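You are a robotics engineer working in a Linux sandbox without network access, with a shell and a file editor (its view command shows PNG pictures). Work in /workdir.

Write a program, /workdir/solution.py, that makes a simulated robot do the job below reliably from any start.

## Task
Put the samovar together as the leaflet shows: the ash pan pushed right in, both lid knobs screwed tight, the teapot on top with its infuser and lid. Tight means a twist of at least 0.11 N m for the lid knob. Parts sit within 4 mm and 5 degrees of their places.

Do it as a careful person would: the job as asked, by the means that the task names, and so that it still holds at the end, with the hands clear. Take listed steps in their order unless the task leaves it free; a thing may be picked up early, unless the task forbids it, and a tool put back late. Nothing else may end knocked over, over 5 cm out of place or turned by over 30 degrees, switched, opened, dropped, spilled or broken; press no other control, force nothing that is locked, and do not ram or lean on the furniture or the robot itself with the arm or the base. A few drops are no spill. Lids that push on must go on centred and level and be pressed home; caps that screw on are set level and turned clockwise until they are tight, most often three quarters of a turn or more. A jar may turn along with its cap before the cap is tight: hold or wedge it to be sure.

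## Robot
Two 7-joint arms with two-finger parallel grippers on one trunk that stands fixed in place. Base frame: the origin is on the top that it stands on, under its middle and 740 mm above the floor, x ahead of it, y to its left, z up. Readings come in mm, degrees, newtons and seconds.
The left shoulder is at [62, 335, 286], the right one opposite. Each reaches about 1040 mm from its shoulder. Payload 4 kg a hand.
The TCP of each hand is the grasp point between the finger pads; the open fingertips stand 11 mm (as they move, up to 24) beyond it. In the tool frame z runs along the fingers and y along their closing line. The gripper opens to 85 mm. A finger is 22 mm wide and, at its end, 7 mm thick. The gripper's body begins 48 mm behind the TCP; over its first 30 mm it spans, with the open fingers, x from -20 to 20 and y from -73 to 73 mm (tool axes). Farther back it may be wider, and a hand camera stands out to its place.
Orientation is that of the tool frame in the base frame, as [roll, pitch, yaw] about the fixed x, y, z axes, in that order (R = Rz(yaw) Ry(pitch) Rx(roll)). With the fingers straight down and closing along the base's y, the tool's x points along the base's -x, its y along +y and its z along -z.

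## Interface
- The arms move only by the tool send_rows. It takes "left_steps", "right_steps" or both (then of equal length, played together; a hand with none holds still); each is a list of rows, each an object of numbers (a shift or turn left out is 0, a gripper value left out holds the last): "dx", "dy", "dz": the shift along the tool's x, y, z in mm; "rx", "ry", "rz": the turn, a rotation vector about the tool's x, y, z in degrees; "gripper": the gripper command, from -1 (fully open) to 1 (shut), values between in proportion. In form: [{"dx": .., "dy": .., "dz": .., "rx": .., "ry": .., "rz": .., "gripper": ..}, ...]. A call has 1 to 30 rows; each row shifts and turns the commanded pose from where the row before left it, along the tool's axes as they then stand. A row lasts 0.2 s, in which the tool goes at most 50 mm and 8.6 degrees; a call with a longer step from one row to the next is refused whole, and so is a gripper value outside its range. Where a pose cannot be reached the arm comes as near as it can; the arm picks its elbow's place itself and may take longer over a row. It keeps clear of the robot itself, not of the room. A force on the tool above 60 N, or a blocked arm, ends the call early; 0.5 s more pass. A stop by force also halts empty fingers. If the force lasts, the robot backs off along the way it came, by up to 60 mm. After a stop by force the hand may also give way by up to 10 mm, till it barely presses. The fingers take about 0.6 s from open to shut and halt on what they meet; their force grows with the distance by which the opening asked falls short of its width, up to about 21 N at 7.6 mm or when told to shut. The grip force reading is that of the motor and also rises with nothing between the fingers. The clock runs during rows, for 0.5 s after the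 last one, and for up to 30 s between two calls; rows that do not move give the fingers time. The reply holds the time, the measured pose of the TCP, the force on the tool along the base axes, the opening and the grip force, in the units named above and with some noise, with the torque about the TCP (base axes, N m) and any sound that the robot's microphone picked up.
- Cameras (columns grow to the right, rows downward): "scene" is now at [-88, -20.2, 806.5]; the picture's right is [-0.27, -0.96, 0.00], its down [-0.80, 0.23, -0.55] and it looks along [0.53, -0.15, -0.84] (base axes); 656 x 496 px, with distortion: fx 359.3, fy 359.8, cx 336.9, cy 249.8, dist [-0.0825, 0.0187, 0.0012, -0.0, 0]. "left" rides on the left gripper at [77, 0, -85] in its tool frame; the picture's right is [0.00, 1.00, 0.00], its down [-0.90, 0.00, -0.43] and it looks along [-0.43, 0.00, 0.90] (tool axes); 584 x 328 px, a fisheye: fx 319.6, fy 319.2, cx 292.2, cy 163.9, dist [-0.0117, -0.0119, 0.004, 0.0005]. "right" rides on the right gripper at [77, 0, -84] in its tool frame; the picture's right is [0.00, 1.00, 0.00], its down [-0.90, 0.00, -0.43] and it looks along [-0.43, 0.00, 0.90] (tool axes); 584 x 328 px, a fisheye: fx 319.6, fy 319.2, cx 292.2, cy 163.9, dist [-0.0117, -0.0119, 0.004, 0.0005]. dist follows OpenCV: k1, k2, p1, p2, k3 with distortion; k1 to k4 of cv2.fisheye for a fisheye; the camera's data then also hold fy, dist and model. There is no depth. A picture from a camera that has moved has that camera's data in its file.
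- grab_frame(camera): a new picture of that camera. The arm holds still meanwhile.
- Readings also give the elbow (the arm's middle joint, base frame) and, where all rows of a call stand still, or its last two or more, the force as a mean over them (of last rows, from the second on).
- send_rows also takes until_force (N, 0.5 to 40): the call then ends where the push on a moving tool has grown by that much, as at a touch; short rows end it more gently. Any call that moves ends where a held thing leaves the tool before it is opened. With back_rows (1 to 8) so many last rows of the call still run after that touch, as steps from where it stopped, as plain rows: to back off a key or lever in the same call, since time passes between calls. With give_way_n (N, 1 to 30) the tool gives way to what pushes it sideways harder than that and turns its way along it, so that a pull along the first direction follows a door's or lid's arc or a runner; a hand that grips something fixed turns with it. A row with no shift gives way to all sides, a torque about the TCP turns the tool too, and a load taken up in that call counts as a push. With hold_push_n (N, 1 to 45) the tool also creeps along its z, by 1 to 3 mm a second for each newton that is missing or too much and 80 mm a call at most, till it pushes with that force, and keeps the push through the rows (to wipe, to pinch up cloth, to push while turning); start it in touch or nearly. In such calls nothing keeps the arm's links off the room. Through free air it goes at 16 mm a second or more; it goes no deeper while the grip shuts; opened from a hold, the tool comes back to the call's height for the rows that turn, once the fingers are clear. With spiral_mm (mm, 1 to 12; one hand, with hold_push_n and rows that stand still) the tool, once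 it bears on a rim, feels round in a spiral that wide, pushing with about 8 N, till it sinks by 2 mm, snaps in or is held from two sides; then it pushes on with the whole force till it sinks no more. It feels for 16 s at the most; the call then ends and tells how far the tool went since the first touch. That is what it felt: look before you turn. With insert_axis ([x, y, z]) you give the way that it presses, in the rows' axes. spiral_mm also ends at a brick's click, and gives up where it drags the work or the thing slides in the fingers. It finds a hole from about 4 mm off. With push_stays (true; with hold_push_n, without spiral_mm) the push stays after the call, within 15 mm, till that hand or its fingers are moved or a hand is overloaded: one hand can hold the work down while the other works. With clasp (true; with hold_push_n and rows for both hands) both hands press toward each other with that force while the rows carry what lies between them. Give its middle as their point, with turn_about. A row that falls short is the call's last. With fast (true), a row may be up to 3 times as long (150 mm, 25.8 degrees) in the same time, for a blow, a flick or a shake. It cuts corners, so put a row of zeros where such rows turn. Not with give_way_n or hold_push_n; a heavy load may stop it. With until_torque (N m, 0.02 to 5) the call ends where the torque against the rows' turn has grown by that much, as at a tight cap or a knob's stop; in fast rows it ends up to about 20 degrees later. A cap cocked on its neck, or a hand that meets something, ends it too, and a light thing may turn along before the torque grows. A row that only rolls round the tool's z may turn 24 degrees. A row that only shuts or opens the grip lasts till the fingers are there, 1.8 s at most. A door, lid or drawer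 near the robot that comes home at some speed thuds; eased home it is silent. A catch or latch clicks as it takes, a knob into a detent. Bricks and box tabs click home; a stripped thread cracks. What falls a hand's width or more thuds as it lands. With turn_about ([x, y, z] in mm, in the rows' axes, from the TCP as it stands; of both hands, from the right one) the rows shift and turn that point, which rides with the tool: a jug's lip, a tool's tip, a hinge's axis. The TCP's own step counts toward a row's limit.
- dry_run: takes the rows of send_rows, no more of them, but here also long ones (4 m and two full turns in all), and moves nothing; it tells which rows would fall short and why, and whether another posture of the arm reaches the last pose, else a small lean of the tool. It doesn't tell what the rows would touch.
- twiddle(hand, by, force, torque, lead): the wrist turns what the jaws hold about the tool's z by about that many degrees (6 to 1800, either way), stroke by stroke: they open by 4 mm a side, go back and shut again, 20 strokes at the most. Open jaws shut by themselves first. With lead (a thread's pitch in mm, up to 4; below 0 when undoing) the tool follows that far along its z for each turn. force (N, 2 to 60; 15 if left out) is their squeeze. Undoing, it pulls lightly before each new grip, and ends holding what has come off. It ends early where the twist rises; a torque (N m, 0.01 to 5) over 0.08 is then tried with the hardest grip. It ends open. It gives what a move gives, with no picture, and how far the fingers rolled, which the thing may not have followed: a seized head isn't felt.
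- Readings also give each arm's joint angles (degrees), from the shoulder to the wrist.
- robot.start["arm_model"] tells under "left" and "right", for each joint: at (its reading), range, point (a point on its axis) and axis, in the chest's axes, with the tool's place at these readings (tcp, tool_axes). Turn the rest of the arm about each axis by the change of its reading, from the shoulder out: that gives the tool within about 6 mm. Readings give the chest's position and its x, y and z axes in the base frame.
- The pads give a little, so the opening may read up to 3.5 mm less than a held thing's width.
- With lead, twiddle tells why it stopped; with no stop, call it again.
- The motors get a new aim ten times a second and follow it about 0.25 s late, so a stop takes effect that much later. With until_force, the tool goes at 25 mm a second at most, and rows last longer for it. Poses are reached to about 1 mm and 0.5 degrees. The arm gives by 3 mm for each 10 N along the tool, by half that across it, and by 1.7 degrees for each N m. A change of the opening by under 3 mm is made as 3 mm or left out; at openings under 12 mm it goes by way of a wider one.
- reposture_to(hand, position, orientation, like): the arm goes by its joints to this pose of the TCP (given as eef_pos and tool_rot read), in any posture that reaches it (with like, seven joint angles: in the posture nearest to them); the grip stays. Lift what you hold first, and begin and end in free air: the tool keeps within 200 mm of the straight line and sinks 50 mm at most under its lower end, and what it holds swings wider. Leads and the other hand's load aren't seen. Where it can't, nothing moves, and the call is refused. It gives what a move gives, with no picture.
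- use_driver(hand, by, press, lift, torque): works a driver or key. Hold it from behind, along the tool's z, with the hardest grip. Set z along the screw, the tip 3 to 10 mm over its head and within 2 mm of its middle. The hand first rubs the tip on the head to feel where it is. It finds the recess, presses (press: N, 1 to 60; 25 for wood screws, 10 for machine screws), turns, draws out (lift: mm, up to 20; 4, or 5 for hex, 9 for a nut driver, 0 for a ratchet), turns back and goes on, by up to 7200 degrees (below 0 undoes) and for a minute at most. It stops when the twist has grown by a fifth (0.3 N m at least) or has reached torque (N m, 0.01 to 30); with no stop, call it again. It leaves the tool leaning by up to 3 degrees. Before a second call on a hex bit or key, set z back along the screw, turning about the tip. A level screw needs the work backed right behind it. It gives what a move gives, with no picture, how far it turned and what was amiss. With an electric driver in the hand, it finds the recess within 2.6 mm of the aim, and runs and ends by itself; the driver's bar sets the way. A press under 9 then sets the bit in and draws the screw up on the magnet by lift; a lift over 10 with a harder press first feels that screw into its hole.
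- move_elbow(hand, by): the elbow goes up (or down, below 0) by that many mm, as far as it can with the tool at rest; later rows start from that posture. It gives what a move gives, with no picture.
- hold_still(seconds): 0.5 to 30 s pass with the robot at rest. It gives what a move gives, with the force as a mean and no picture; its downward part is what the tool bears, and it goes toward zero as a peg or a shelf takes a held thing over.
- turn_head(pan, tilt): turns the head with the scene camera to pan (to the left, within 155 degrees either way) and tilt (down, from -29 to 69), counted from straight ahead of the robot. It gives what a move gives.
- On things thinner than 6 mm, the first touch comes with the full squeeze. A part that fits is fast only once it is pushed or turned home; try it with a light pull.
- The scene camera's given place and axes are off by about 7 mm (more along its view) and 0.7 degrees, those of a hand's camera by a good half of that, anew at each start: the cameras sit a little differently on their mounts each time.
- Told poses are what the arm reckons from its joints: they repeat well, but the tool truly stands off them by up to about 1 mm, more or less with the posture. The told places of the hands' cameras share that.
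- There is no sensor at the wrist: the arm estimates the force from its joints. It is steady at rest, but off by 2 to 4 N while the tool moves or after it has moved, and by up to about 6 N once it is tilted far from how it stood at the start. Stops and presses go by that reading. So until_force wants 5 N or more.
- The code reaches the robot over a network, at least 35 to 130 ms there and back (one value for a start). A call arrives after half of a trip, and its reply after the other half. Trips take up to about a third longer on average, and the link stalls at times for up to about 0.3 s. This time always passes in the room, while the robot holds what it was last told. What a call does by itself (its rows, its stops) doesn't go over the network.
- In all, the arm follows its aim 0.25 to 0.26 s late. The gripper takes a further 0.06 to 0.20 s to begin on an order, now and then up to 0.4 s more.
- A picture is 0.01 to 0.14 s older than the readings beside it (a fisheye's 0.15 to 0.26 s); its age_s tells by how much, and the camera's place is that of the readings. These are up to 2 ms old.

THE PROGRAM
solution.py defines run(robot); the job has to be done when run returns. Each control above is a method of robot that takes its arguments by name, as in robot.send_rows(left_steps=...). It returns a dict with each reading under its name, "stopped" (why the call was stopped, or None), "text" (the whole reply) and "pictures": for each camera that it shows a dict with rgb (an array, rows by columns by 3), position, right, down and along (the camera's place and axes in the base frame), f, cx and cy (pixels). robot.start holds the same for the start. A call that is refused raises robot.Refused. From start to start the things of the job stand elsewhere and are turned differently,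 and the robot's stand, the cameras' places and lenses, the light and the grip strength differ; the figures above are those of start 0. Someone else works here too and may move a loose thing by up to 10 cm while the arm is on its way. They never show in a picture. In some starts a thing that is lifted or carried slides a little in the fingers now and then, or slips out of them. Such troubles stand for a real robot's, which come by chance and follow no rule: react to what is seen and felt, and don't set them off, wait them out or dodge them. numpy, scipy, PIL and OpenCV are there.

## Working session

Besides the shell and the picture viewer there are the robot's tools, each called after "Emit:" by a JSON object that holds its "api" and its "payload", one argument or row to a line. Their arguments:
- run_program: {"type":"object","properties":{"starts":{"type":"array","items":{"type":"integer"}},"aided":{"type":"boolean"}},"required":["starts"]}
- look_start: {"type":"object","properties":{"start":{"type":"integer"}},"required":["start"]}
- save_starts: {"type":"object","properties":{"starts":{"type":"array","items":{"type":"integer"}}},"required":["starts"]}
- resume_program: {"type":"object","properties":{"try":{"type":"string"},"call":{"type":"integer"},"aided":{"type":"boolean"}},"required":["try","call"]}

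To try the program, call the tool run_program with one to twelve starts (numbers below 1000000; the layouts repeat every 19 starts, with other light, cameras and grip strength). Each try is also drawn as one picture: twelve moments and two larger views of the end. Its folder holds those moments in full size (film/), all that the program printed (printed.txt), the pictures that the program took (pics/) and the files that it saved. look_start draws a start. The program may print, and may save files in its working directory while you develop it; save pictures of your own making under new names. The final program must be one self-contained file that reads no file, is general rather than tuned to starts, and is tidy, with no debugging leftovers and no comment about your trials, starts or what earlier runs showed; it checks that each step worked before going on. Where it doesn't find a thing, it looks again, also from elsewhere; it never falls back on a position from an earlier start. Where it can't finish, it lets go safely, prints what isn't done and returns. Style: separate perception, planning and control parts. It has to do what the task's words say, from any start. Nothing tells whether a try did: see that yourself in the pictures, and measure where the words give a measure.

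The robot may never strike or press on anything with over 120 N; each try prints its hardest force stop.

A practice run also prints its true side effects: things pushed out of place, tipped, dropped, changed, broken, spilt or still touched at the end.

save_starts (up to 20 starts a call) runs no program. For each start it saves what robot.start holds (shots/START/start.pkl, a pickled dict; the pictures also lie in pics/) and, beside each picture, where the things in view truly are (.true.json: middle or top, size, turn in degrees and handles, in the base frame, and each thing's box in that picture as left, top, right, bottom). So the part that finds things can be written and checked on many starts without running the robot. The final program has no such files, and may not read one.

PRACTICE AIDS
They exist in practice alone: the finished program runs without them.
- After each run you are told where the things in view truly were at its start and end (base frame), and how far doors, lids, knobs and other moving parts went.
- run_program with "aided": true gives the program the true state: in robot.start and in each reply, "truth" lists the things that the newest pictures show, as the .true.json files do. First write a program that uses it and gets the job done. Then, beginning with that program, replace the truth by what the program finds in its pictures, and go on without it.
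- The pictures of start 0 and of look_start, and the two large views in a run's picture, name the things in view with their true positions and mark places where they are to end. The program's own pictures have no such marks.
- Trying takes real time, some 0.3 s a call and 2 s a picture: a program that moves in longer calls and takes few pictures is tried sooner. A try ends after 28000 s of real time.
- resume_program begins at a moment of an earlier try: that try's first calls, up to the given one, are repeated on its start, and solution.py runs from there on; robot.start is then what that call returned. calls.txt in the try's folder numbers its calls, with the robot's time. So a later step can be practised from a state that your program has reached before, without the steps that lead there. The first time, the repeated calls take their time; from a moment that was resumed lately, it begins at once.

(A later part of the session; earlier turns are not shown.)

Emit:
{"api": "run_program", "payload": {
  "starts": [2059,2060,2061,2062,2063,2064,2065,2066,2067,2068,2069,2070],
  "aided": false
}}

```text
start 2059: the program ran to its end; ended at 1095 s after 551 calls; force stops 0; side effects: none; picture: runs/060_start2059/film.png
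truly, at the start (base frame, mm): samovar boiler middle [396.0, 111.0, 90.0], turned -136.0 degrees; ash pan middle [628.0, 140.0, 14.0], turned 49.0 degrees; tap handle middle [268.0, -232.0, 24.0], turned -136.0 degrees; charcoal insert middle [306.0, 201.0, 51.0], turned 58.0 degrees; boiler lid middle [153.0, -98.0, 16.0], turned 78.0 degrees; teapot ring middle [212.0, 184.0, 16.0], turned -136.0 degrees; enamel teapot middle [584.0, 487.0, 36.0], turned -2.0 degrees; tea infuser middle [603.0, 281.0, 26.0], turned -14.0 degrees; teapot lid middle [837.0, 385.0, 16.0], turned -161.0 degrees; lid knob middle [448.0, -136.0, 11.0], turned -119.0 degrees; lid knob middle [498.0, -30.0, 11.0], turned -11.0 degrees; small parts block middle [379.0, -135.0, 15.0], turned 48.0 degrees; samovar leaflet middle [372.0, 596.0, 133.0], turned 58.0 degrees
truly, at the end (base frame, mm): samovar boiler middle [359.0, 106.0, 90.0], turned -112.0 degrees; ash pan middle [287.0, 89.0, 29.0], turned -112.0 degrees; tap handle middle [387.0, 178.0, 90.0], turned -112.0 degrees; boiler lid middle [344.0, 67.0, 170.0], turned 67.0 degrees; teapot ring middle [344.0, 66.0, 200.0], turned -172.0 degrees; enamel teapot middle [344.0, 67.0, 246.0], turned -112.0 degrees; tea infuser middle [343.0, 66.0, 268.0], turned -51.0 degrees; teapot lid middle [344.0, 66.0, 303.0], turned 131.0 degrees; lid knob middle [323.0, 17.0, 192.0], turned -92.0 degrees; lid knob middle [365.0, 118.0, 192.0], turned 43.0 degrees; samovar leaflet middle [372.0, 596.0, 133.0], turned 58.0 degrees
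Trouble: the pan is not where it was
Trouble: stopped (left hand): the held thing left the tool; the commanded pose is now the measured one
Trouble: the knob 1 has gone
Trouble: stopped in row 3 (left hand): the held thing left the tool; the commanded pose is now the measured one
Trouble: there is no way to bring the potlid to its seat
The samovar is assembled.

start 2060: the program ran to its end; ended at 1059 s after 523 calls; force stops 0; side effects: none; picture: runs/060_start2060/film.png
truly, at the start (base frame, mm): samovar boiler middle [324.0, 82.0, 90.0], turned 41.0 degrees; ash pan middle [505.0, 77.0, 14.0], turned -45.0 degrees; tap handle middle [333.0, -284.0, 24.0], turned 103.0 degrees; charcoal insert middle [343.0, -86.0, 51.0], turned 74.0 degrees; boiler lid middle [126.0, -138.0, 16.0], turned -105.0 degrees; teapot ring middle [470.0, 252.0, 16.0], turned -10.0 degrees; enamel teapot middle [626.0, 421.0, 36.0], turned 3.0 degrees; tea infuser middle [561.0, 171.0, 26.0], turned -3.0 degrees; teapot lid middle [800.0, 300.0, 16.0], turned 62.0 degrees; lid knob middle [361.0, -237.0, 11.0], turned 159.0 degrees; lid knob middle [485.0, -167.0, 11.0], turned -70.0 degrees; samovar leaflet middle [341.0, 511.0, 133.0], turned 47.0 degrees; small parts block middle [362.0, -171.0, 15.0], turned 44.0 degrees
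truly, at the end (base frame, mm): samovar boiler middle [320.0, 87.0, 90.0], turned 41.0 degrees; ash pan middle [392.0, 69.0, 29.0], turned 41.0 degrees; tap handle middle [262.0, 37.0, 90.0], turned -139.0 degrees; boiler lid middle [354.0, 116.0, 170.0], turned -140.0 degrees; teapot ring middle [352.0, 114.0, 200.0], turned -14.0 degrees; enamel teapot middle [352.0, 113.0, 246.0], turned 42.0 degrees; tea infuser middle [353.0, 113.0, 268.0], turned -23.0 degrees; teapot lid middle [353.0, 113.0, 303.0], turned -2.0 degrees; lid knob middle [312.0, 80.0, 192.0], turned 144.0 degrees; lid knob middle [396.0, 151.0, 192.0], turned -89.0 degrees; samovar leaflet middle [341.0, 511.0, 133.0], turned 47.0 degrees
Trouble: the insert slipped out
Trouble: the insert is not at its seat
Trouble: there is no way to bring the insert to its seat
Trouble: the insert is not where it was
Trouble: stopped (right hand): the held thing left the tool; the commanded pose is now the measured one
The samovar is assembled.

start 2061: the program ran to its end; ended at 912 s after 455 calls; force stops 0; side effects: none; picture: runs/060_start2061/film.png
truly, at the start (base frame, mm): samovar boiler middle [305.0, 43.0, 90.0], turned -69.0 degrees; ash pan middle [541.0, 54.0, 14.0], turned -82.0 degrees; tap handle middle [230.0, -86.0, 24.0], turned 143.0 degrees; charcoal insert middle [413.0, -110.0, 51.0], turned -40.0 degrees; boiler lid middle [73.0, -161.0, 16.0], turned -48.0 degrees; teapot ring middle [518.0, 261.0, 16.0], turned 18.0 degrees; enamel teapot middle [725.0, 276.0, 36.0], turned -99.0 degrees; tea infuser middle [695.0, 70.0, 26.0], turned 148.0 degrees; teapot lid middle [825.0, 178.0, 16.0], turned -142.0 degrees; lid knob middle [399.0, -244.0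, 11.0], turned 35.0 degrees; lid knob middle [514.0, -124.0, 11.0], turned -64.0 degrees; small parts block middle [338.0, -213.0, 15.0], turned 39.0 degrees; samovar leaflet middle [382.0, 481.0, 133.0], turned 28.0 degrees
truly, at the end (base frame, mm): samovar boiler middle [320.0, 46.0, 90.0], turned -69.0 degrees; ash pan middle [278.0, -16.0, 30.0], turned -69.0 degrees; tap handle middle [293.0, 119.0, 90.0], turned 111.0 degrees; boiler lid middle [335.0, 8.0, 170.0], turned 111.0 degrees; teapot ring middle [336.0, 7.0, 200.0], turned -25.0 degrees; enamel teapot middle [336.0, 6.0, 246.0], turned -70.0 degrees; tea infuser middle [336.0, 5.0, 268.0], turned 138.0 degrees; teapot lid middle [337.0, 5.0, 303.0], turned 179.0 degrees; lid knob middle [315.0, 59.0, 192.0], turned -60.0 degrees; lid knob middle [355.0, -44.0, 192.0], turned 0.0 degrees; samovar leaflet middle [382.0, 481.0, 133.0], turned 28.0 degrees
Trouble: the ring is not where it was
The samovar is assembled.

start 2062: the program ran to its end; ended at 988 s after 477 calls; force stops 0; side effects: none; picture: runs/060_start2062/film.png
truly, at the start (base frame, mm): samovar boiler middle [388.0, 167.0, 90.0], turned 55.0 degrees; ash pan middle [636.0, 157.0, 14.0], turned 23.0 degrees; tap handle middle [536.0, 97.0, 24.0], turned -161.0 degrees; charcoal insert middle [255.0, 53.0, 51.0], turned -17.0 degrees; boiler lid middle [115.0, -106.0, 16.0], turned -152.0 degrees; teapot ring middle [537.0, 321.0, 16.0], turned -83.0 degrees; enamel teapot middle [635.0, 601.0, 36.0], turned 62.0 degrees; tea infuser middle [642.0, 443.0, 26.0], turned 79.0 degrees; teapot lid middle [792.0, 409.0, 16.0], turned -57.0 degrees; lid knob middle [426.0, -138.0, 11.0], turned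 -76.0 degrees; lid knob middle [476.0, -75.0, 11.0], turned -92.0 degrees; samovar leaflet middle [366.0, 616.0, 133.0], turned 58.0 degrees; small parts block middle [388.0, -103.0, 15.0], turned 49.0 degrees
truly, at the end (base frame, mm): samovar boiler middle [393.0, 174.0, 90.0], turned 82.0 degrees; ash pan middle [460.0, 207.0, 30.0], turned 82.0 degrees; tap handle middle [382.0, 97.0, 90.0], turned -98.0 degrees; boiler lid middle [398.0, 215.0, 170.0], turned -100.0 degrees; teapot ring middle [400.0, 216.0, 200.0], turned -105.0 degrees; enamel teapot middle [400.0, 214.0, 246.0], turned 82.0 degrees; tea infuser middle [400.0, 215.0, 268.0], turned 55.0 degrees; teapot lid middle [400.0, 215.0, 303.0], turned -109.0 degrees; lid knob middle [389.0, 161.0, 192.0], turned 47.0 degrees; lid knob middle [408.0, 270.0, 192.0], turned -30.0 degrees; samovar leaflet middle [366.0, 616.0, 133.0], turned 58.0 degrees
The samovar is assembled.

start 2063: the program ran to its end; ended at 908 s after 465 calls; force stops 0; side effects: none; picture: runs/060_start2063/film.png
truly, at the start (base frame, mm): samovar boiler middle [421.0, 38.0, 90.0], turned 139.0 degrees; ash pan middle [504.0, 187.0, 14.0], turned 28.0 degrees; tap handle middle [335.0, -107.0, 24.0], turned 172.0 degrees; charcoal insert middle [172.0, 135.0, 51.0], turned 79.0 degrees; boiler lid middle [106.0, -140.0, 16.0], turned 112.0 degrees; teapot ring middle [258.0, 170.0, 16.0], turned -177.0 degrees; enamel teapot middle [598.0, 431.0, 36.0], turned 139.0 degrees; tea infuser middle [647.0, 277.0, 26.0], turned 170.0 degrees; teapot lid middle [816.0, 236.0, 16.0], turned -3.0 degrees; lid knob middle [347.0, -255.0, 27.0], turned -54.0 degrees; lid knob middle [475.0,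 -145.0, 11.0], turned -115.0 degrees; small parts block middle [356.0, -215.0, 15.0], turned 57.0 degrees
truly, at the end (base frame, mm): samovar boiler middle [415.0, 30.0, 90.0], turned 139.0 degrees; ash pan middle [423.0, 104.0, 30.0], turned 139.0 degrees; tap handle middle [473.0, -20.0, 90.0], turned 139.0 degrees; boiler lid middle [383.0, 58.0, 170.0], turned 139.0 degrees; teapot ring middle [383.0, 58.0, 200.0], turned 172.0 degrees; enamel teapot middle [382.0, 59.0, 246.0], turned 139.0 degrees; tea infuser middle [382.0, 58.0, 268.0], turned 128.0 degrees; teapot lid middle [383.0, 58.0, 303.0], turned -29.0 degrees; lid knob middle [341.0, 94.0, 192.0], turned -100.0 degrees; lid knob middle [425.0, 22.0, 192.0], turned -55.0 degrees; samovar leaflet middle [274.0, 537.0, 133.0], turned 26.0 degrees
The samovar is assembled.

start 2064: the program ran to its end; ended at 1091 s after 513 calls; force stops 0; side effects: none; picture: runs/060_start2064/film.png
truly, at the start (base frame, mm): samovar boiler middle [363.0, 177.0, 90.0], turned -47.0 degrees; ash pan middle [572.0, 60.0, 14.0], turned 76.0 degrees; tap handle middle [236.0, 10.0, 24.0], turned -7.0 degrees; charcoal insert middle [345.0, 22.0, 51.0], turned 145.0 degrees; boiler lid middle [72.0, -139.0, 16.0], turned -125.0 degrees; teapot ring middle [153.0, 192.0, 16.0], turned -20.0 degrees; enamel teapot middle [511.0, 316.0, 36.0], turned -49.0 degrees; tea infuser middle [564.0, 203.0, 26.0], turned -136.0 degrees; teapot lid middle [707.0, 425.0, 16.0], turned 155.0 degrees; lid knob middle [364.0, -248.0, 11.0], turned -74.0 degrees; lid knob middle [398.0, -144.0, 11.0], turned -40.0 degrees; samovar leaflet middle [362.0, 498.0, 133.0], turned 43.0 degrees; small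 parts block middle [298.0, -198.0, 15.0], turned 43.0 degrees
truly, at the end (base frame, mm): samovar boiler middle [415.0, 220.0, 90.0], turned -59.0 degrees; ash pan middle [385.0, 152.0, 29.0], turned -59.0 degrees; tap handle middle [375.0, 286.0, 90.0], turned 121.0 degrees; boiler lid middle [436.0, 185.0, 170.0], turned -60.0 degrees; teapot ring middle [437.0, 183.0, 200.0], turned -49.0 degrees; enamel teapot middle [437.0, 183.0, 246.0], turned -59.0 degrees; tea infuser middle [437.0, 183.0, 268.0], turned -150.0 degrees; teapot lid middle [437.0, 182.0, 303.0], turned 126.0 degrees; lid knob middle [464.0, 137.0, 192.0], turned -56.0 degrees; lid knob middle [408.0, 232.0, 192.0], turned 13.0 degrees; samovar leaflet middle [362.0, 498.0, 133.0], turned 43.0 degrees
Trouble: the samovar is not where it was
Trouble: the fingers did not get hold of the boiler's rim
Trouble: there is no way to bring the knob 2 to its seat
The samovar is assembled.

start 2065: the program ran to its end; ended at 1220 s after 604 calls; force stops 0; side effects: none; picture: runs/060_start2065/film.png
truly, at the start (base frame, mm): samovar boiler middle [479.0, 126.0, 90.0], turned 4.0 degrees; ash pan middle [443.0, 273.0, 14.0], turned -62.0 degrees; tap handle middle [552.0, 253.0, 24.0], turned 89.0 degrees; charcoal insert middle [718.0, 200.0, 51.0], turned -165.0 degrees; boiler lid middle [895.0, 110.0, 16.0], turned -143.0 degrees; teapot ring middle [285.0, 291.0, 16.0], turned 91.0 degrees; enamel teapot middle [273.0, 58.0, 36.0], turned 75.0 degrees; tea infuser middle [269.0, 197.0, 26.0], turned -96.0 degrees; teapot lid middle [156.0, 253.0, 16.0], turned 0.0 degrees; lid knob middle [681.0, 435.0, 11.0], turned 124.0 degrees; lid knob middle [620.0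, 393.0, 11.0], turned 110.0 degrees; samovar leaflet middle [325.0, -191.0, 133.0], turned -172.0 degrees; small parts block middle [718.0, 341.0, 15.0], turned -175.0 degrees
truly, at the end (base frame, mm): samovar boiler middle [484.0, 109.0, 90.0], turned 30.0 degrees; ash pan middle [552.0, 78.0, 29.0], turned 30.0 degrees; tap handle middle [417.0, 70.0, 90.0], turned -149.0 degrees; boiler lid middle [521.0, 130.0, 170.0], turned -150.0 degrees; teapot ring middle [521.0, 132.0, 200.0], turned -178.0 degrees; enamel teapot middle [521.0, 131.0, 246.0], turned 31.0 degrees; tea infuser middle [522.0, 132.0, 268.0], turned 9.0 degrees; teapot lid middle [522.0, 131.0, 303.0], turned -180.0 degrees; lid knob middle [569.0, 157.0, 192.0], turned 20.0 degrees; lid knob middle [473.0, 103.0, 192.0], turned 160.0 degrees; samovar leaflet middle [325.0, -191.0, 133.0], turned -172.0 degrees
Trouble: the pan sticks
Trouble: stopped (left hand): the held thing left the tool; the commanded pose is now the measured one
Trouble: the knob 1 does not sit right
Trouble: stopped in row 3 (left hand): the held thing left the tool; the commanded pose is now the measured one
Trouble: the teapot slipped out
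The samovar is assembled.

start 2066: the program ran to its end; ended at 1366 s after 604 calls; force stops 0; side effects: none; picture: runs/060_start2066/film.png
truly, at the start (base frame, mm): samovar boiler middle [304.0, 195.0, 90.0], turned 48.0 degrees; ash pan middle [497.0, 165.0, 14.0], turned 166.0 degrees; tap handle middle [304.0, -191.0, 24.0], turned -176.0 degrees; charcoal insert middle [163.0, 289.0, 51.0], turned 26.0 degrees; boiler lid middle [164.0, -38.0, 16.0], turned -48.0 degrees; teapot ring middle [778.0, 384.0, 16.0], turned -97.0 degrees; enamel teapot middle [455.0, 390.0, 36.0], turned 56.0 degrees; tea infuser middle [557.0, 331.0, 26.0], turned 159.0 degrees; teapot lid middle [657.0, 325.0, 16.0], turned 142.0 degrees; lid knob middle [362.0, -120.0, 11.0], turned 63.0 degrees; lid knob middle [390.0, 13.0, 11.0], turned 21.0 degrees; small parts block middle [317.0, -70.0, 15.0], turned 58.0 degrees; samovar leaflet middle [223.0, 586.0, 133.0], turned 48.0 degrees
truly, at the end (base frame, mm): samovar boiler middle [298.0, 200.0, 90.0], turned 49.0 degrees; ash pan middle [372.0, 193.0, 30.0], turned 48.0 degrees; tap handle middle [248.0, 142.0, 90.0], turned 49.0 degrees; boiler lid middle [326.0, 232.0, 170.0], turned -131.0 degrees; teapot ring middle [326.0, 233.0, 200.0], turned 117.0 degrees; enamel teapot middle [326.0, 233.0, 246.0], turned 50.0 degrees; tea infuser middle [326.0, 232.0, 268.0], turned 148.0 degrees; teapot lid middle [326.0, 232.0, 303.0], turned 116.0 degrees; lid knob middle [290.0, 191.0, 192.0], turned 14.0 degrees; samovar leaflet middle [223.0, 586.0, 133.0], turned 48.0 degrees
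Trouble: stopped (right hand): the held thing left the tool; the commanded pose is now the measured one
Trouble: stopped (left hand): the held thing left the tool; the commanded pose is now the measured one
Trouble: the insert lies otherwise than planned
Trouble: the left arm finds no free way
Trouble: the left arm finds no free way
Trouble: stopped (left hand): the held thing left the tool; the commanded pose is now the measured one
Trouble: stopped (left hand): the held thing left the tool; the commanded pose is now the measured one
The samovar is assembled.

start 2067: the program ran to its end; ended at 961 s after 459 calls; force stops 0; side effects: none; picture: runs/060_start2067/film.png
truly, at the start (base frame, mm): samovar boiler middle [239.0, 234.0, 90.0], turned -40.0 degrees; ash pan middle [517.0, 152.0, 14.0], turned -88.0 degrees; tap handle middle [437.0, -73.0, 24.0], turned 66.0 degrees; charcoal insert middle [356.0, 5.0, 51.0], turned 12.0 degrees; boiler lid middle [164.0, 11.0, 16.0], turned 44.0 degrees; teapot ring middle [475.0, 339.0, 16.0], turned -88.0 degrees; enamel teapot middle [643.0, 455.0, 36.0], turned -173.0 degrees; tea infuser middle [563.0, 273.0, 26.0], turned 159.0 degrees; teapot lid middle [756.0, 323.0, 16.0], turned -100.0 degrees; lid knob middle [349.0, -162.0, 11.0], turned 122.0 degrees; lid knob middle [472.0, -102.0, 11.0], turned 12.0 degrees; samovar leaflet middle [378.0, 578.0, 133.0], turned 42.0 degrees; small parts block middle [311.0, -134.0, 15.0], turned 42.0 degrees
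truly, at the end (base frame, mm): samovar boiler middle [278.0, 236.0, 90.0], turned -39.0 degrees; ash pan middle [273.0, 162.0, 30.0], turned -39.0 degrees; tap handle middle [218.0, 285.0, 90.0], turned -39.0 degrees; boiler lid middle [311.0, 211.0, 170.0], turned -41.0 degrees; teapot ring middle [312.0, 209.0, 200.0], turned -97.0 degrees; enamel teapot middle [311.0, 209.0, 246.0], turned -39.0 degrees; tea infuser middle [311.0, 209.0, 268.0], turned 166.0 degrees; teapot lid middle [312.0, 208.0, 303.0], turned -124.0 degrees; lid knob middle [269.0, 246.0, 192.0], turned 8.0 degrees; lid knob middle [352.0, 175.0, 192.0], turned 90.0 degrees; samovar leaflet middle [378.0, 578.0, 133.0], turned 42.0 degrees
The samovar is assembled.

start 2068: the program ran to its end; ended at 1006 s after 500 calls; force stops 0; side effects: none; picture: runs/060_start2068/film.png
truly, at the start (base frame, mm): samovar boiler middle [272.0, 172.0, 90.0], turned 141.0 degrees; ash pan middle [450.0, 226.0, 14.0], turned -19.0 degrees; tap handle middle [474.0, 111.0, 24.0], turned -25.0 degrees; charcoal insert middle [448.0, -14.0, 51.0], turned -99.0 degrees; boiler lid middle [104.0, -140.0, 16.0], turned -66.0 degrees; teapot ring middle [648.0, 210.0, 16.0], turned 88.0 degrees; enamel teapot middle [503.0, 505.0, 36.0], turned -124.0 degrees; tea infuser middle [612.0, 326.0, 26.0], turned 108.0 degrees; teapot lid middle [749.0, 422.0, 16.0], turned -145.0 degrees; lid knob middle [252.0, -46.0, 11.0], turned -80.0 degrees; lid knob middle [345.0, 15.0, 11.0], turned 156.0 degrees; small parts block middle [317.0, -81.0, 15.0], turned 50.0 degrees; samovar leaflet middle [251.0, 638.0, 133.0], turned 59.0 degrees
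truly, at the end (base frame, mm): samovar boiler middle [267.0, 167.0, 90.0], turned 141.0 degrees; ash pan middle [272.0, 242.0, 30.0], turned 141.0 degrees; tap handle middle [327.0, 119.0, 90.0], turned -39.0 degrees; boiler lid middle [234.0, 194.0, 170.0], turned -38.0 degrees; teapot ring middle [235.0, 193.0, 200.0], turned 64.0 degrees; enamel teapot middle [236.0, 193.0, 246.0], turned 142.0 degrees; tea infuser middle [235.0, 193.0, 268.0], turned 52.0 degrees; teapot lid middle [235.0, 193.0, 303.0], turned 162.0 degrees; lid knob middle [277.0, 160.0, 192.0], turned -53.0 degrees; lid knob middle [191.0, 228.0, 192.0], turned 75.0 degrees; samovar leaflet middle [251.0, 638.0, 133.0], turned 59.0 degrees
Trouble: stopped (left hand): the held thing left the tool; the commanded pose is now the measured one
Trouble: there is no way to bring the knob 2 to its seat
Trouble: the knob is not where it was
Trouble: the knob 2 lies otherwise than planned
The samovar is assembled.

start 2069: the program ran to its end; ended at 924 s after 439 calls; force stops 0; side effects: none; picture: runs/060_start2069/film.png
truly, at the start (base frame, mm): samovar boiler middle [359.0, 243.0, 90.0], turned 66.0 degrees; ash pan middle [583.0, 161.0, 14.0], turned 133.0 degrees; tap handle middle [221.0, -175.0, 24.0], turned 139.0 degrees; charcoal insert middle [147.0, 196.0, 51.0], turned 177.0 degrees; boiler lid middle [164.0, -68.0, 16.0], turned -48.0 degrees; teapot ring middle [462.0, 85.0, 16.0], turned 148.0 degrees; enamel teapot middle [610.0, 513.0, 36.0], turned 129.0 degrees; tea infuser middle [685.0, 307.0, 26.0], turned 42.0 degrees; teapot lid middle [778.0, 511.0, 16.0], turned -174.0 degrees; lid knob middle [300.0, -59.0, 11.0], turned 121.0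 degrees; lid knob middle [423.0, -7.0, 11.0], turned 142.0 degrees; small parts block middle [335.0, -99.0, 15.0], turned 30.0 degrees; samovar leaflet middle [351.0, 615.0, 133.0], turned 45.0 degrees
truly, at the end (base frame, mm): samovar boiler middle [353.0, 249.0, 90.0], turned 91.0 degrees; ash pan middle [414.0, 293.0, 30.0], turned 91.0 degrees; tap handle middle [354.0, 172.0, 90.0], turned -89.0 degrees; boiler lid middle [352.0, 291.0, 170.0], turned 91.0 degrees; teapot ring middle [351.0, 292.0, 200.0], turned 164.0 degrees; enamel teapot middle [352.0, 292.0, 246.0], turned 92.0 degrees; tea infuser middle [352.0, 292.0, 268.0], turned 26.0 degrees; teapot lid middle [352.0, 292.0, 303.0], turned 155.0 degrees; lid knob middle [353.0, 236.0, 192.0], turned -76.0 degrees; lid knob middle [351.0, 346.0, 192.0], turned -86.0 degrees; samovar leaflet middle [351.0, 615.0, 133.0], turned 45.0 degrees
Trouble: stopped (left hand): the held thing left the tool; the commanded pose is now the measured one
The samovar is assembled.

start 2070: the program ran to its end; ended at 957 s after 449 calls; force stops 0; side effects: none; picture: runs/060_start2070/film.png
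truly, at the start (base frame, mm): samovar boiler middle [257.0, 139.0, 90.0], turned 13.0 degrees; ash pan middle [562.0, 116.0, 14.0], turned 115.0 degrees; tap handle middle [353.0, -29.0, 24.0], turned -120.0 degrees; charcoal insert middle [453.0, -158.0, 51.0], turned 151.0 degrees; boiler lid middle [121.0, -73.0, 16.0], turned 138.0 degrees; teapot ring middle [819.0, 297.0, 16.0], turned 99.0 degrees; enamel teapot middle [522.0, 410.0, 36.0], turned -149.0 degrees; tea infuser middle [603.0, 337.0, 26.0], turned 147.0 degrees; teapot lid middle [671.0, 167.0, 16.0], turned -134.0 degrees; lid knob middle [385.0, -246.0, 11.0], turned 33.0 degrees; lid knob middle [398.0, -112.0, 33.0], turned 37.0 degrees; small parts block middle [351.0, -147.0, 15.0], turned 37.0 degrees; samovar leaflet middle [293.0, 543.0, 133.0], turned 44.0 degrees
truly, at the end (base frame, mm): samovar boiler middle [255.0, 137.0, 90.0], turned 39.0 degrees; ash pan middle [327.0, 117.0, 29.0], turned 38.0 degrees; tap handle middle [195.0, 88.0, 90.0], turned -141.0 degrees; boiler lid middle [287.0, 164.0, 170.0], turned -142.0 degrees; teapot ring middle [289.0, 163.0, 200.0], turned -71.0 degrees; enamel teapot middle [290.0, 163.0, 246.0], turned 38.0 degrees; tea infuser middle [289.0, 164.0, 268.0], turned 111.0 degrees; teapot lid middle [289.0, 163.0, 303.0], turned -154.0 degrees; lid knob middle [243.0, 130.0, 192.0], turned -3.0 degrees; lid knob middle [330.0, 197.0, 192.0], turned -156.0 degrees; samovar leaflet middle [293.0, 543.0, 133.0], turned 44.0 degrees
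The samovar is assembled.
```

```bash
cd /workdir && cmp solution.py dev/sol_059.py && echo same && wc -l solution.py && python3 -m py_compile solution.py && cat dev/ends.py && cat > /tmp/rows060.txt <<'EOF'
2059 359 106 -112|287 89 -112|387 178 -112|344 67 67|344 66|344 67 -112|343 66|344 66|323 17|365 118
2060 320 87 41|392 69 41|262 37 -139|354 116 -140|352 114|352 113 42|353 113|353 113|312 80|396 151
2061 320 46 -69|278 -16 -69|293 119 111|335 8 111|336 7|336 6 -70|336 5|337 5|315 59|355 -44
2062 393 174 82|460 207 82|382 97 -98|398 215 -100|400 216|400 214 82|400 215|400 215|389 161|408 270
2063 415 30 139|423 104 139|473 -20 139|383 58 139|383 58|382 59 139|382 58|383 58|341 94|425 22
2064 415 220 -59|385 152 -59|375 286 121|436 185 -60|437 183|437 183 -59|437 183|437 182|464 137|408 232
2065 484 109 30|552 78 30|417 70 -149|521 130 -150|521 132|521 131 31|522 132|522 131|569 157|473 103
2066 298 200 49|372 193 48|248 142 49|326 232 -131|326 233|326 233 50|326 232|326 232|290 191
2067 278 236 -39|273 162 -39|218 285 -39|311 211 -41|312 209|311 209 -39|311 209|312 208|269 246|352 175
2068 267 167 141|272 242 141|327 119 -39|234 194 -38|235 193|236 193 142|235 193|235 193|277 160|191 228
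2069 353 249 91|414 293 91|354 172 -89|352 291 91|351 292|352 292 92|352 292|352 292|353 236|351 346
2070 255 137 39|327 117 38|195 88 -141|287 164 -142|289 163|290 163 38|289 164|289 163|243 130|330 197
EOF
dev/py dev/ends.py /tmp/rows060.txt
```

```text
same
3007 solution.py
# ends.py file: rows "start bx by byaw | pan x y yaw | handle x y yaw | lid x y yaw | ring x y | teapot x y yaw | infuser x y | potlid x y | knob x y ..."
import sys,numpy as np
w=lambda a,p:(a+p/2)%p-p/2
for l in open(sys.argv[1]):
    g=[[float(v) for v in p.split()] for p in l.split('|')]
    s,bx,by,y=g[0];c,n=np.cos(np.radians(y)),np.sin(np.radians(y));R=np.array([[c,n],[-n,c]]);ax=np.array([bx+42.3*c,by+42.3*n])
    loc=lambda v:R@(np.array(v[:2])-ax)
    out=[]
    for name,v,p,per in zip('pan handle lid ring teapot infuser potlid'.split(),g[1:],[(0,-59.5),(-120,0)]+[(0,0)]*5,[360,180,180,0,360,0,0]):
        out.append('%s %.1f'%(name,np.linalg.norm(loc(v)-p))+('/%+.0f°'%w(v[2]-y,per) if per else ''))
    out+=['knob %.1f'%np.linalg.norm(np.abs(loc(v))-(55,0)) for v in g[8:]]
    print(int(s),*out)
2059 pan 1.0/+0° handle 1.1/+0° lid 0.9/-1° ring 1.2 teapot 0.9/+0° infuser 0.8 potlid 1.2 knob 1.3 knob 1.3
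2060 pan 1.3/+0° handle 1.2/+0° lid 2.4/-1° ring 0.8 teapot 1.8/+1° infuser 2.1 potlid 2.1 knob 2.1 knob 2.6
2061 pan 2.0/+0° handle 1.0/+0° lid 1.5/+0° ring 1.0 teapot 1.0/-1° infuser 1.7 potlid 2.4 knob 1.2 knob 0.8
2062 pan 2.3/+0° handle 0.2/+0° lid 1.3/-2° ring 1.1 teapot 2.2/+0° infuser 1.4 potlid 1.4 knob 2.3 knob 1.5
2063 pan 1.6/+0° handle 1.2/+0° lid 0.3/+0° ring 0.3 teapot 1.6/+0° infuser 1.1 potlid 0.3 knob 0.6 knob 0.5
2064 pan 1.3/+0° handle 0.6/+0° lid 1.5/-1° ring 0.8 teapot 0.8/+0° infuser 0.8 potlid 1.8 knob 1.2 knob 1.2
2065 pan 1.7/+0° handle 0.3/+1° lid 0.4/+0° ring 1.9 teapot 0.9/+1° infuser 2.3 potlid 1.6 knob 1.0 knob 0.4
2066 pan 1.3/-1° handle 1.2/+0° lid 0.3/+0° ring 1.1 teapot 1.1/+1° infuser 0.3 potlid 0.3 knob 0.7
2067 pan 1.2/+0° handle 0.4/+0° lid 1.6/-2° ring 1.2 teapot 0.4/+0° infuser 0.4 potlid 1.8 knob 2.2 knob 1.6
2068 pan 2.2/+0° handle 1.0/+0° lid 0.4/+1° ring 1.1 teapot 2.0/+1° infuser 1.1 potlid 1.1 knob 1.0 knob 0.4
2069 pan 2.3/+0° handle 0.8/+0° lid 0.4/+0° ring 1.4 teapot 0.8/+1° infuser 0.8 potlid 0.8 knob 0.4 knob 0.4
2070 pan 1.7/-1° handle 0.4/+0° lid 1.0/-1° ring 1.3 teapot 2.2/-1° infuser 1.2 potlid 1.3 knob 2.4 knob 1.4
```

```bash
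cd /workdir && grep -nE "open\(|truth|pickle|imwrite|np\.load|np\.save|DEV|debug|TODO|start [0-9]|trial" solution.py | head -20; sed -n 1,40p solution.py; grep -nE "^# ?[-=]{3,}|^# [A-Z ]+$" solution.py | head -30; ls
```

```text
811:    def open(self):
1211:def best_fit(pictures, things, name, trials, enough=1.0):
1214:    for handicap, T, group in trials:
1744:        trials = [(0.0, T, Group([name], pose(apply(T, SHAPES[kind_of(name)].centre)), (3, 3, 3, 5, 5, 5)))
1746:        merit, T = best_fit(pictures, world.things, name, trials)
1754:        trials = [(0.1 * bool(drop), moved(T, drop * pads[:3, 0]), sunk) for drop in (0, 5, 10, 15, -5)]
1755:        trials += [(0.2 + 0.05 * bool(drop) + 0.15 * bool(angle), pads @ shift(drop) @ turn(Z, angle) @ inverse(pads) @ T, swung)
1757:        merit, seen = best_fit([picture], self.world.things, name, trials, 0.8)
2440:    def travel_open(self, q, hand, opening):
2602:        self.travel_open(plan.pick.q, hand, grip.spread)
2750:        self.travel_open(stance.q, hand, RIM[0].spread)
"""Assembles the samovar as its leaflet shows.

Lengths are in mm, angles in degrees and poses are 4 x 4 matrices in the base frame.
The file has five parts: geometry, models, perception, planning and control; the job comes last.
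"""
import copy
import itertools
import re
from collections import Counter, defaultdict
from dataclasses import astuple, dataclass, field, replace

import cv2
import numpy as np
from numpy.linalg import inv as inverse
from scipy import ndimage
from scipy.sparse.csgraph import dijkstra
from scipy.spatial.distance import cdist
from scipy.spatial.transform import Rotation

# ======================================================================================
# Geometry
# ======================================================================================

X, Y, Z = np.eye(3)
HANDS = ("left", "right")


class Trouble(Exception):
    """A step did not go as planned."""


def first(items):
    return items[0]


def unit(v):
    v = np.asarray(v, float)
    return v / (np.linalg.norm(v, axis=-1, keepdims=True) + 1e-12)


20:# ======================================================================================
22:# ======================================================================================
113:# ======================================================================================
115:# ======================================================================================
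783:# ======================================================================================
785:# ======================================================================================
1787:# ======================================================================================
1789:# ======================================================================================
2237:# ======================================================================================
2239:# ======================================================================================
2330:# ======================================================================================
2332:# ======================================================================================
__pycache__
dev
pics
runs
shots
solution.py
src
start0
state122.pkl
state148.pkl
state177.pkl
state203.pkl
state29.pkl
state52.pkl
state90.pkl
```

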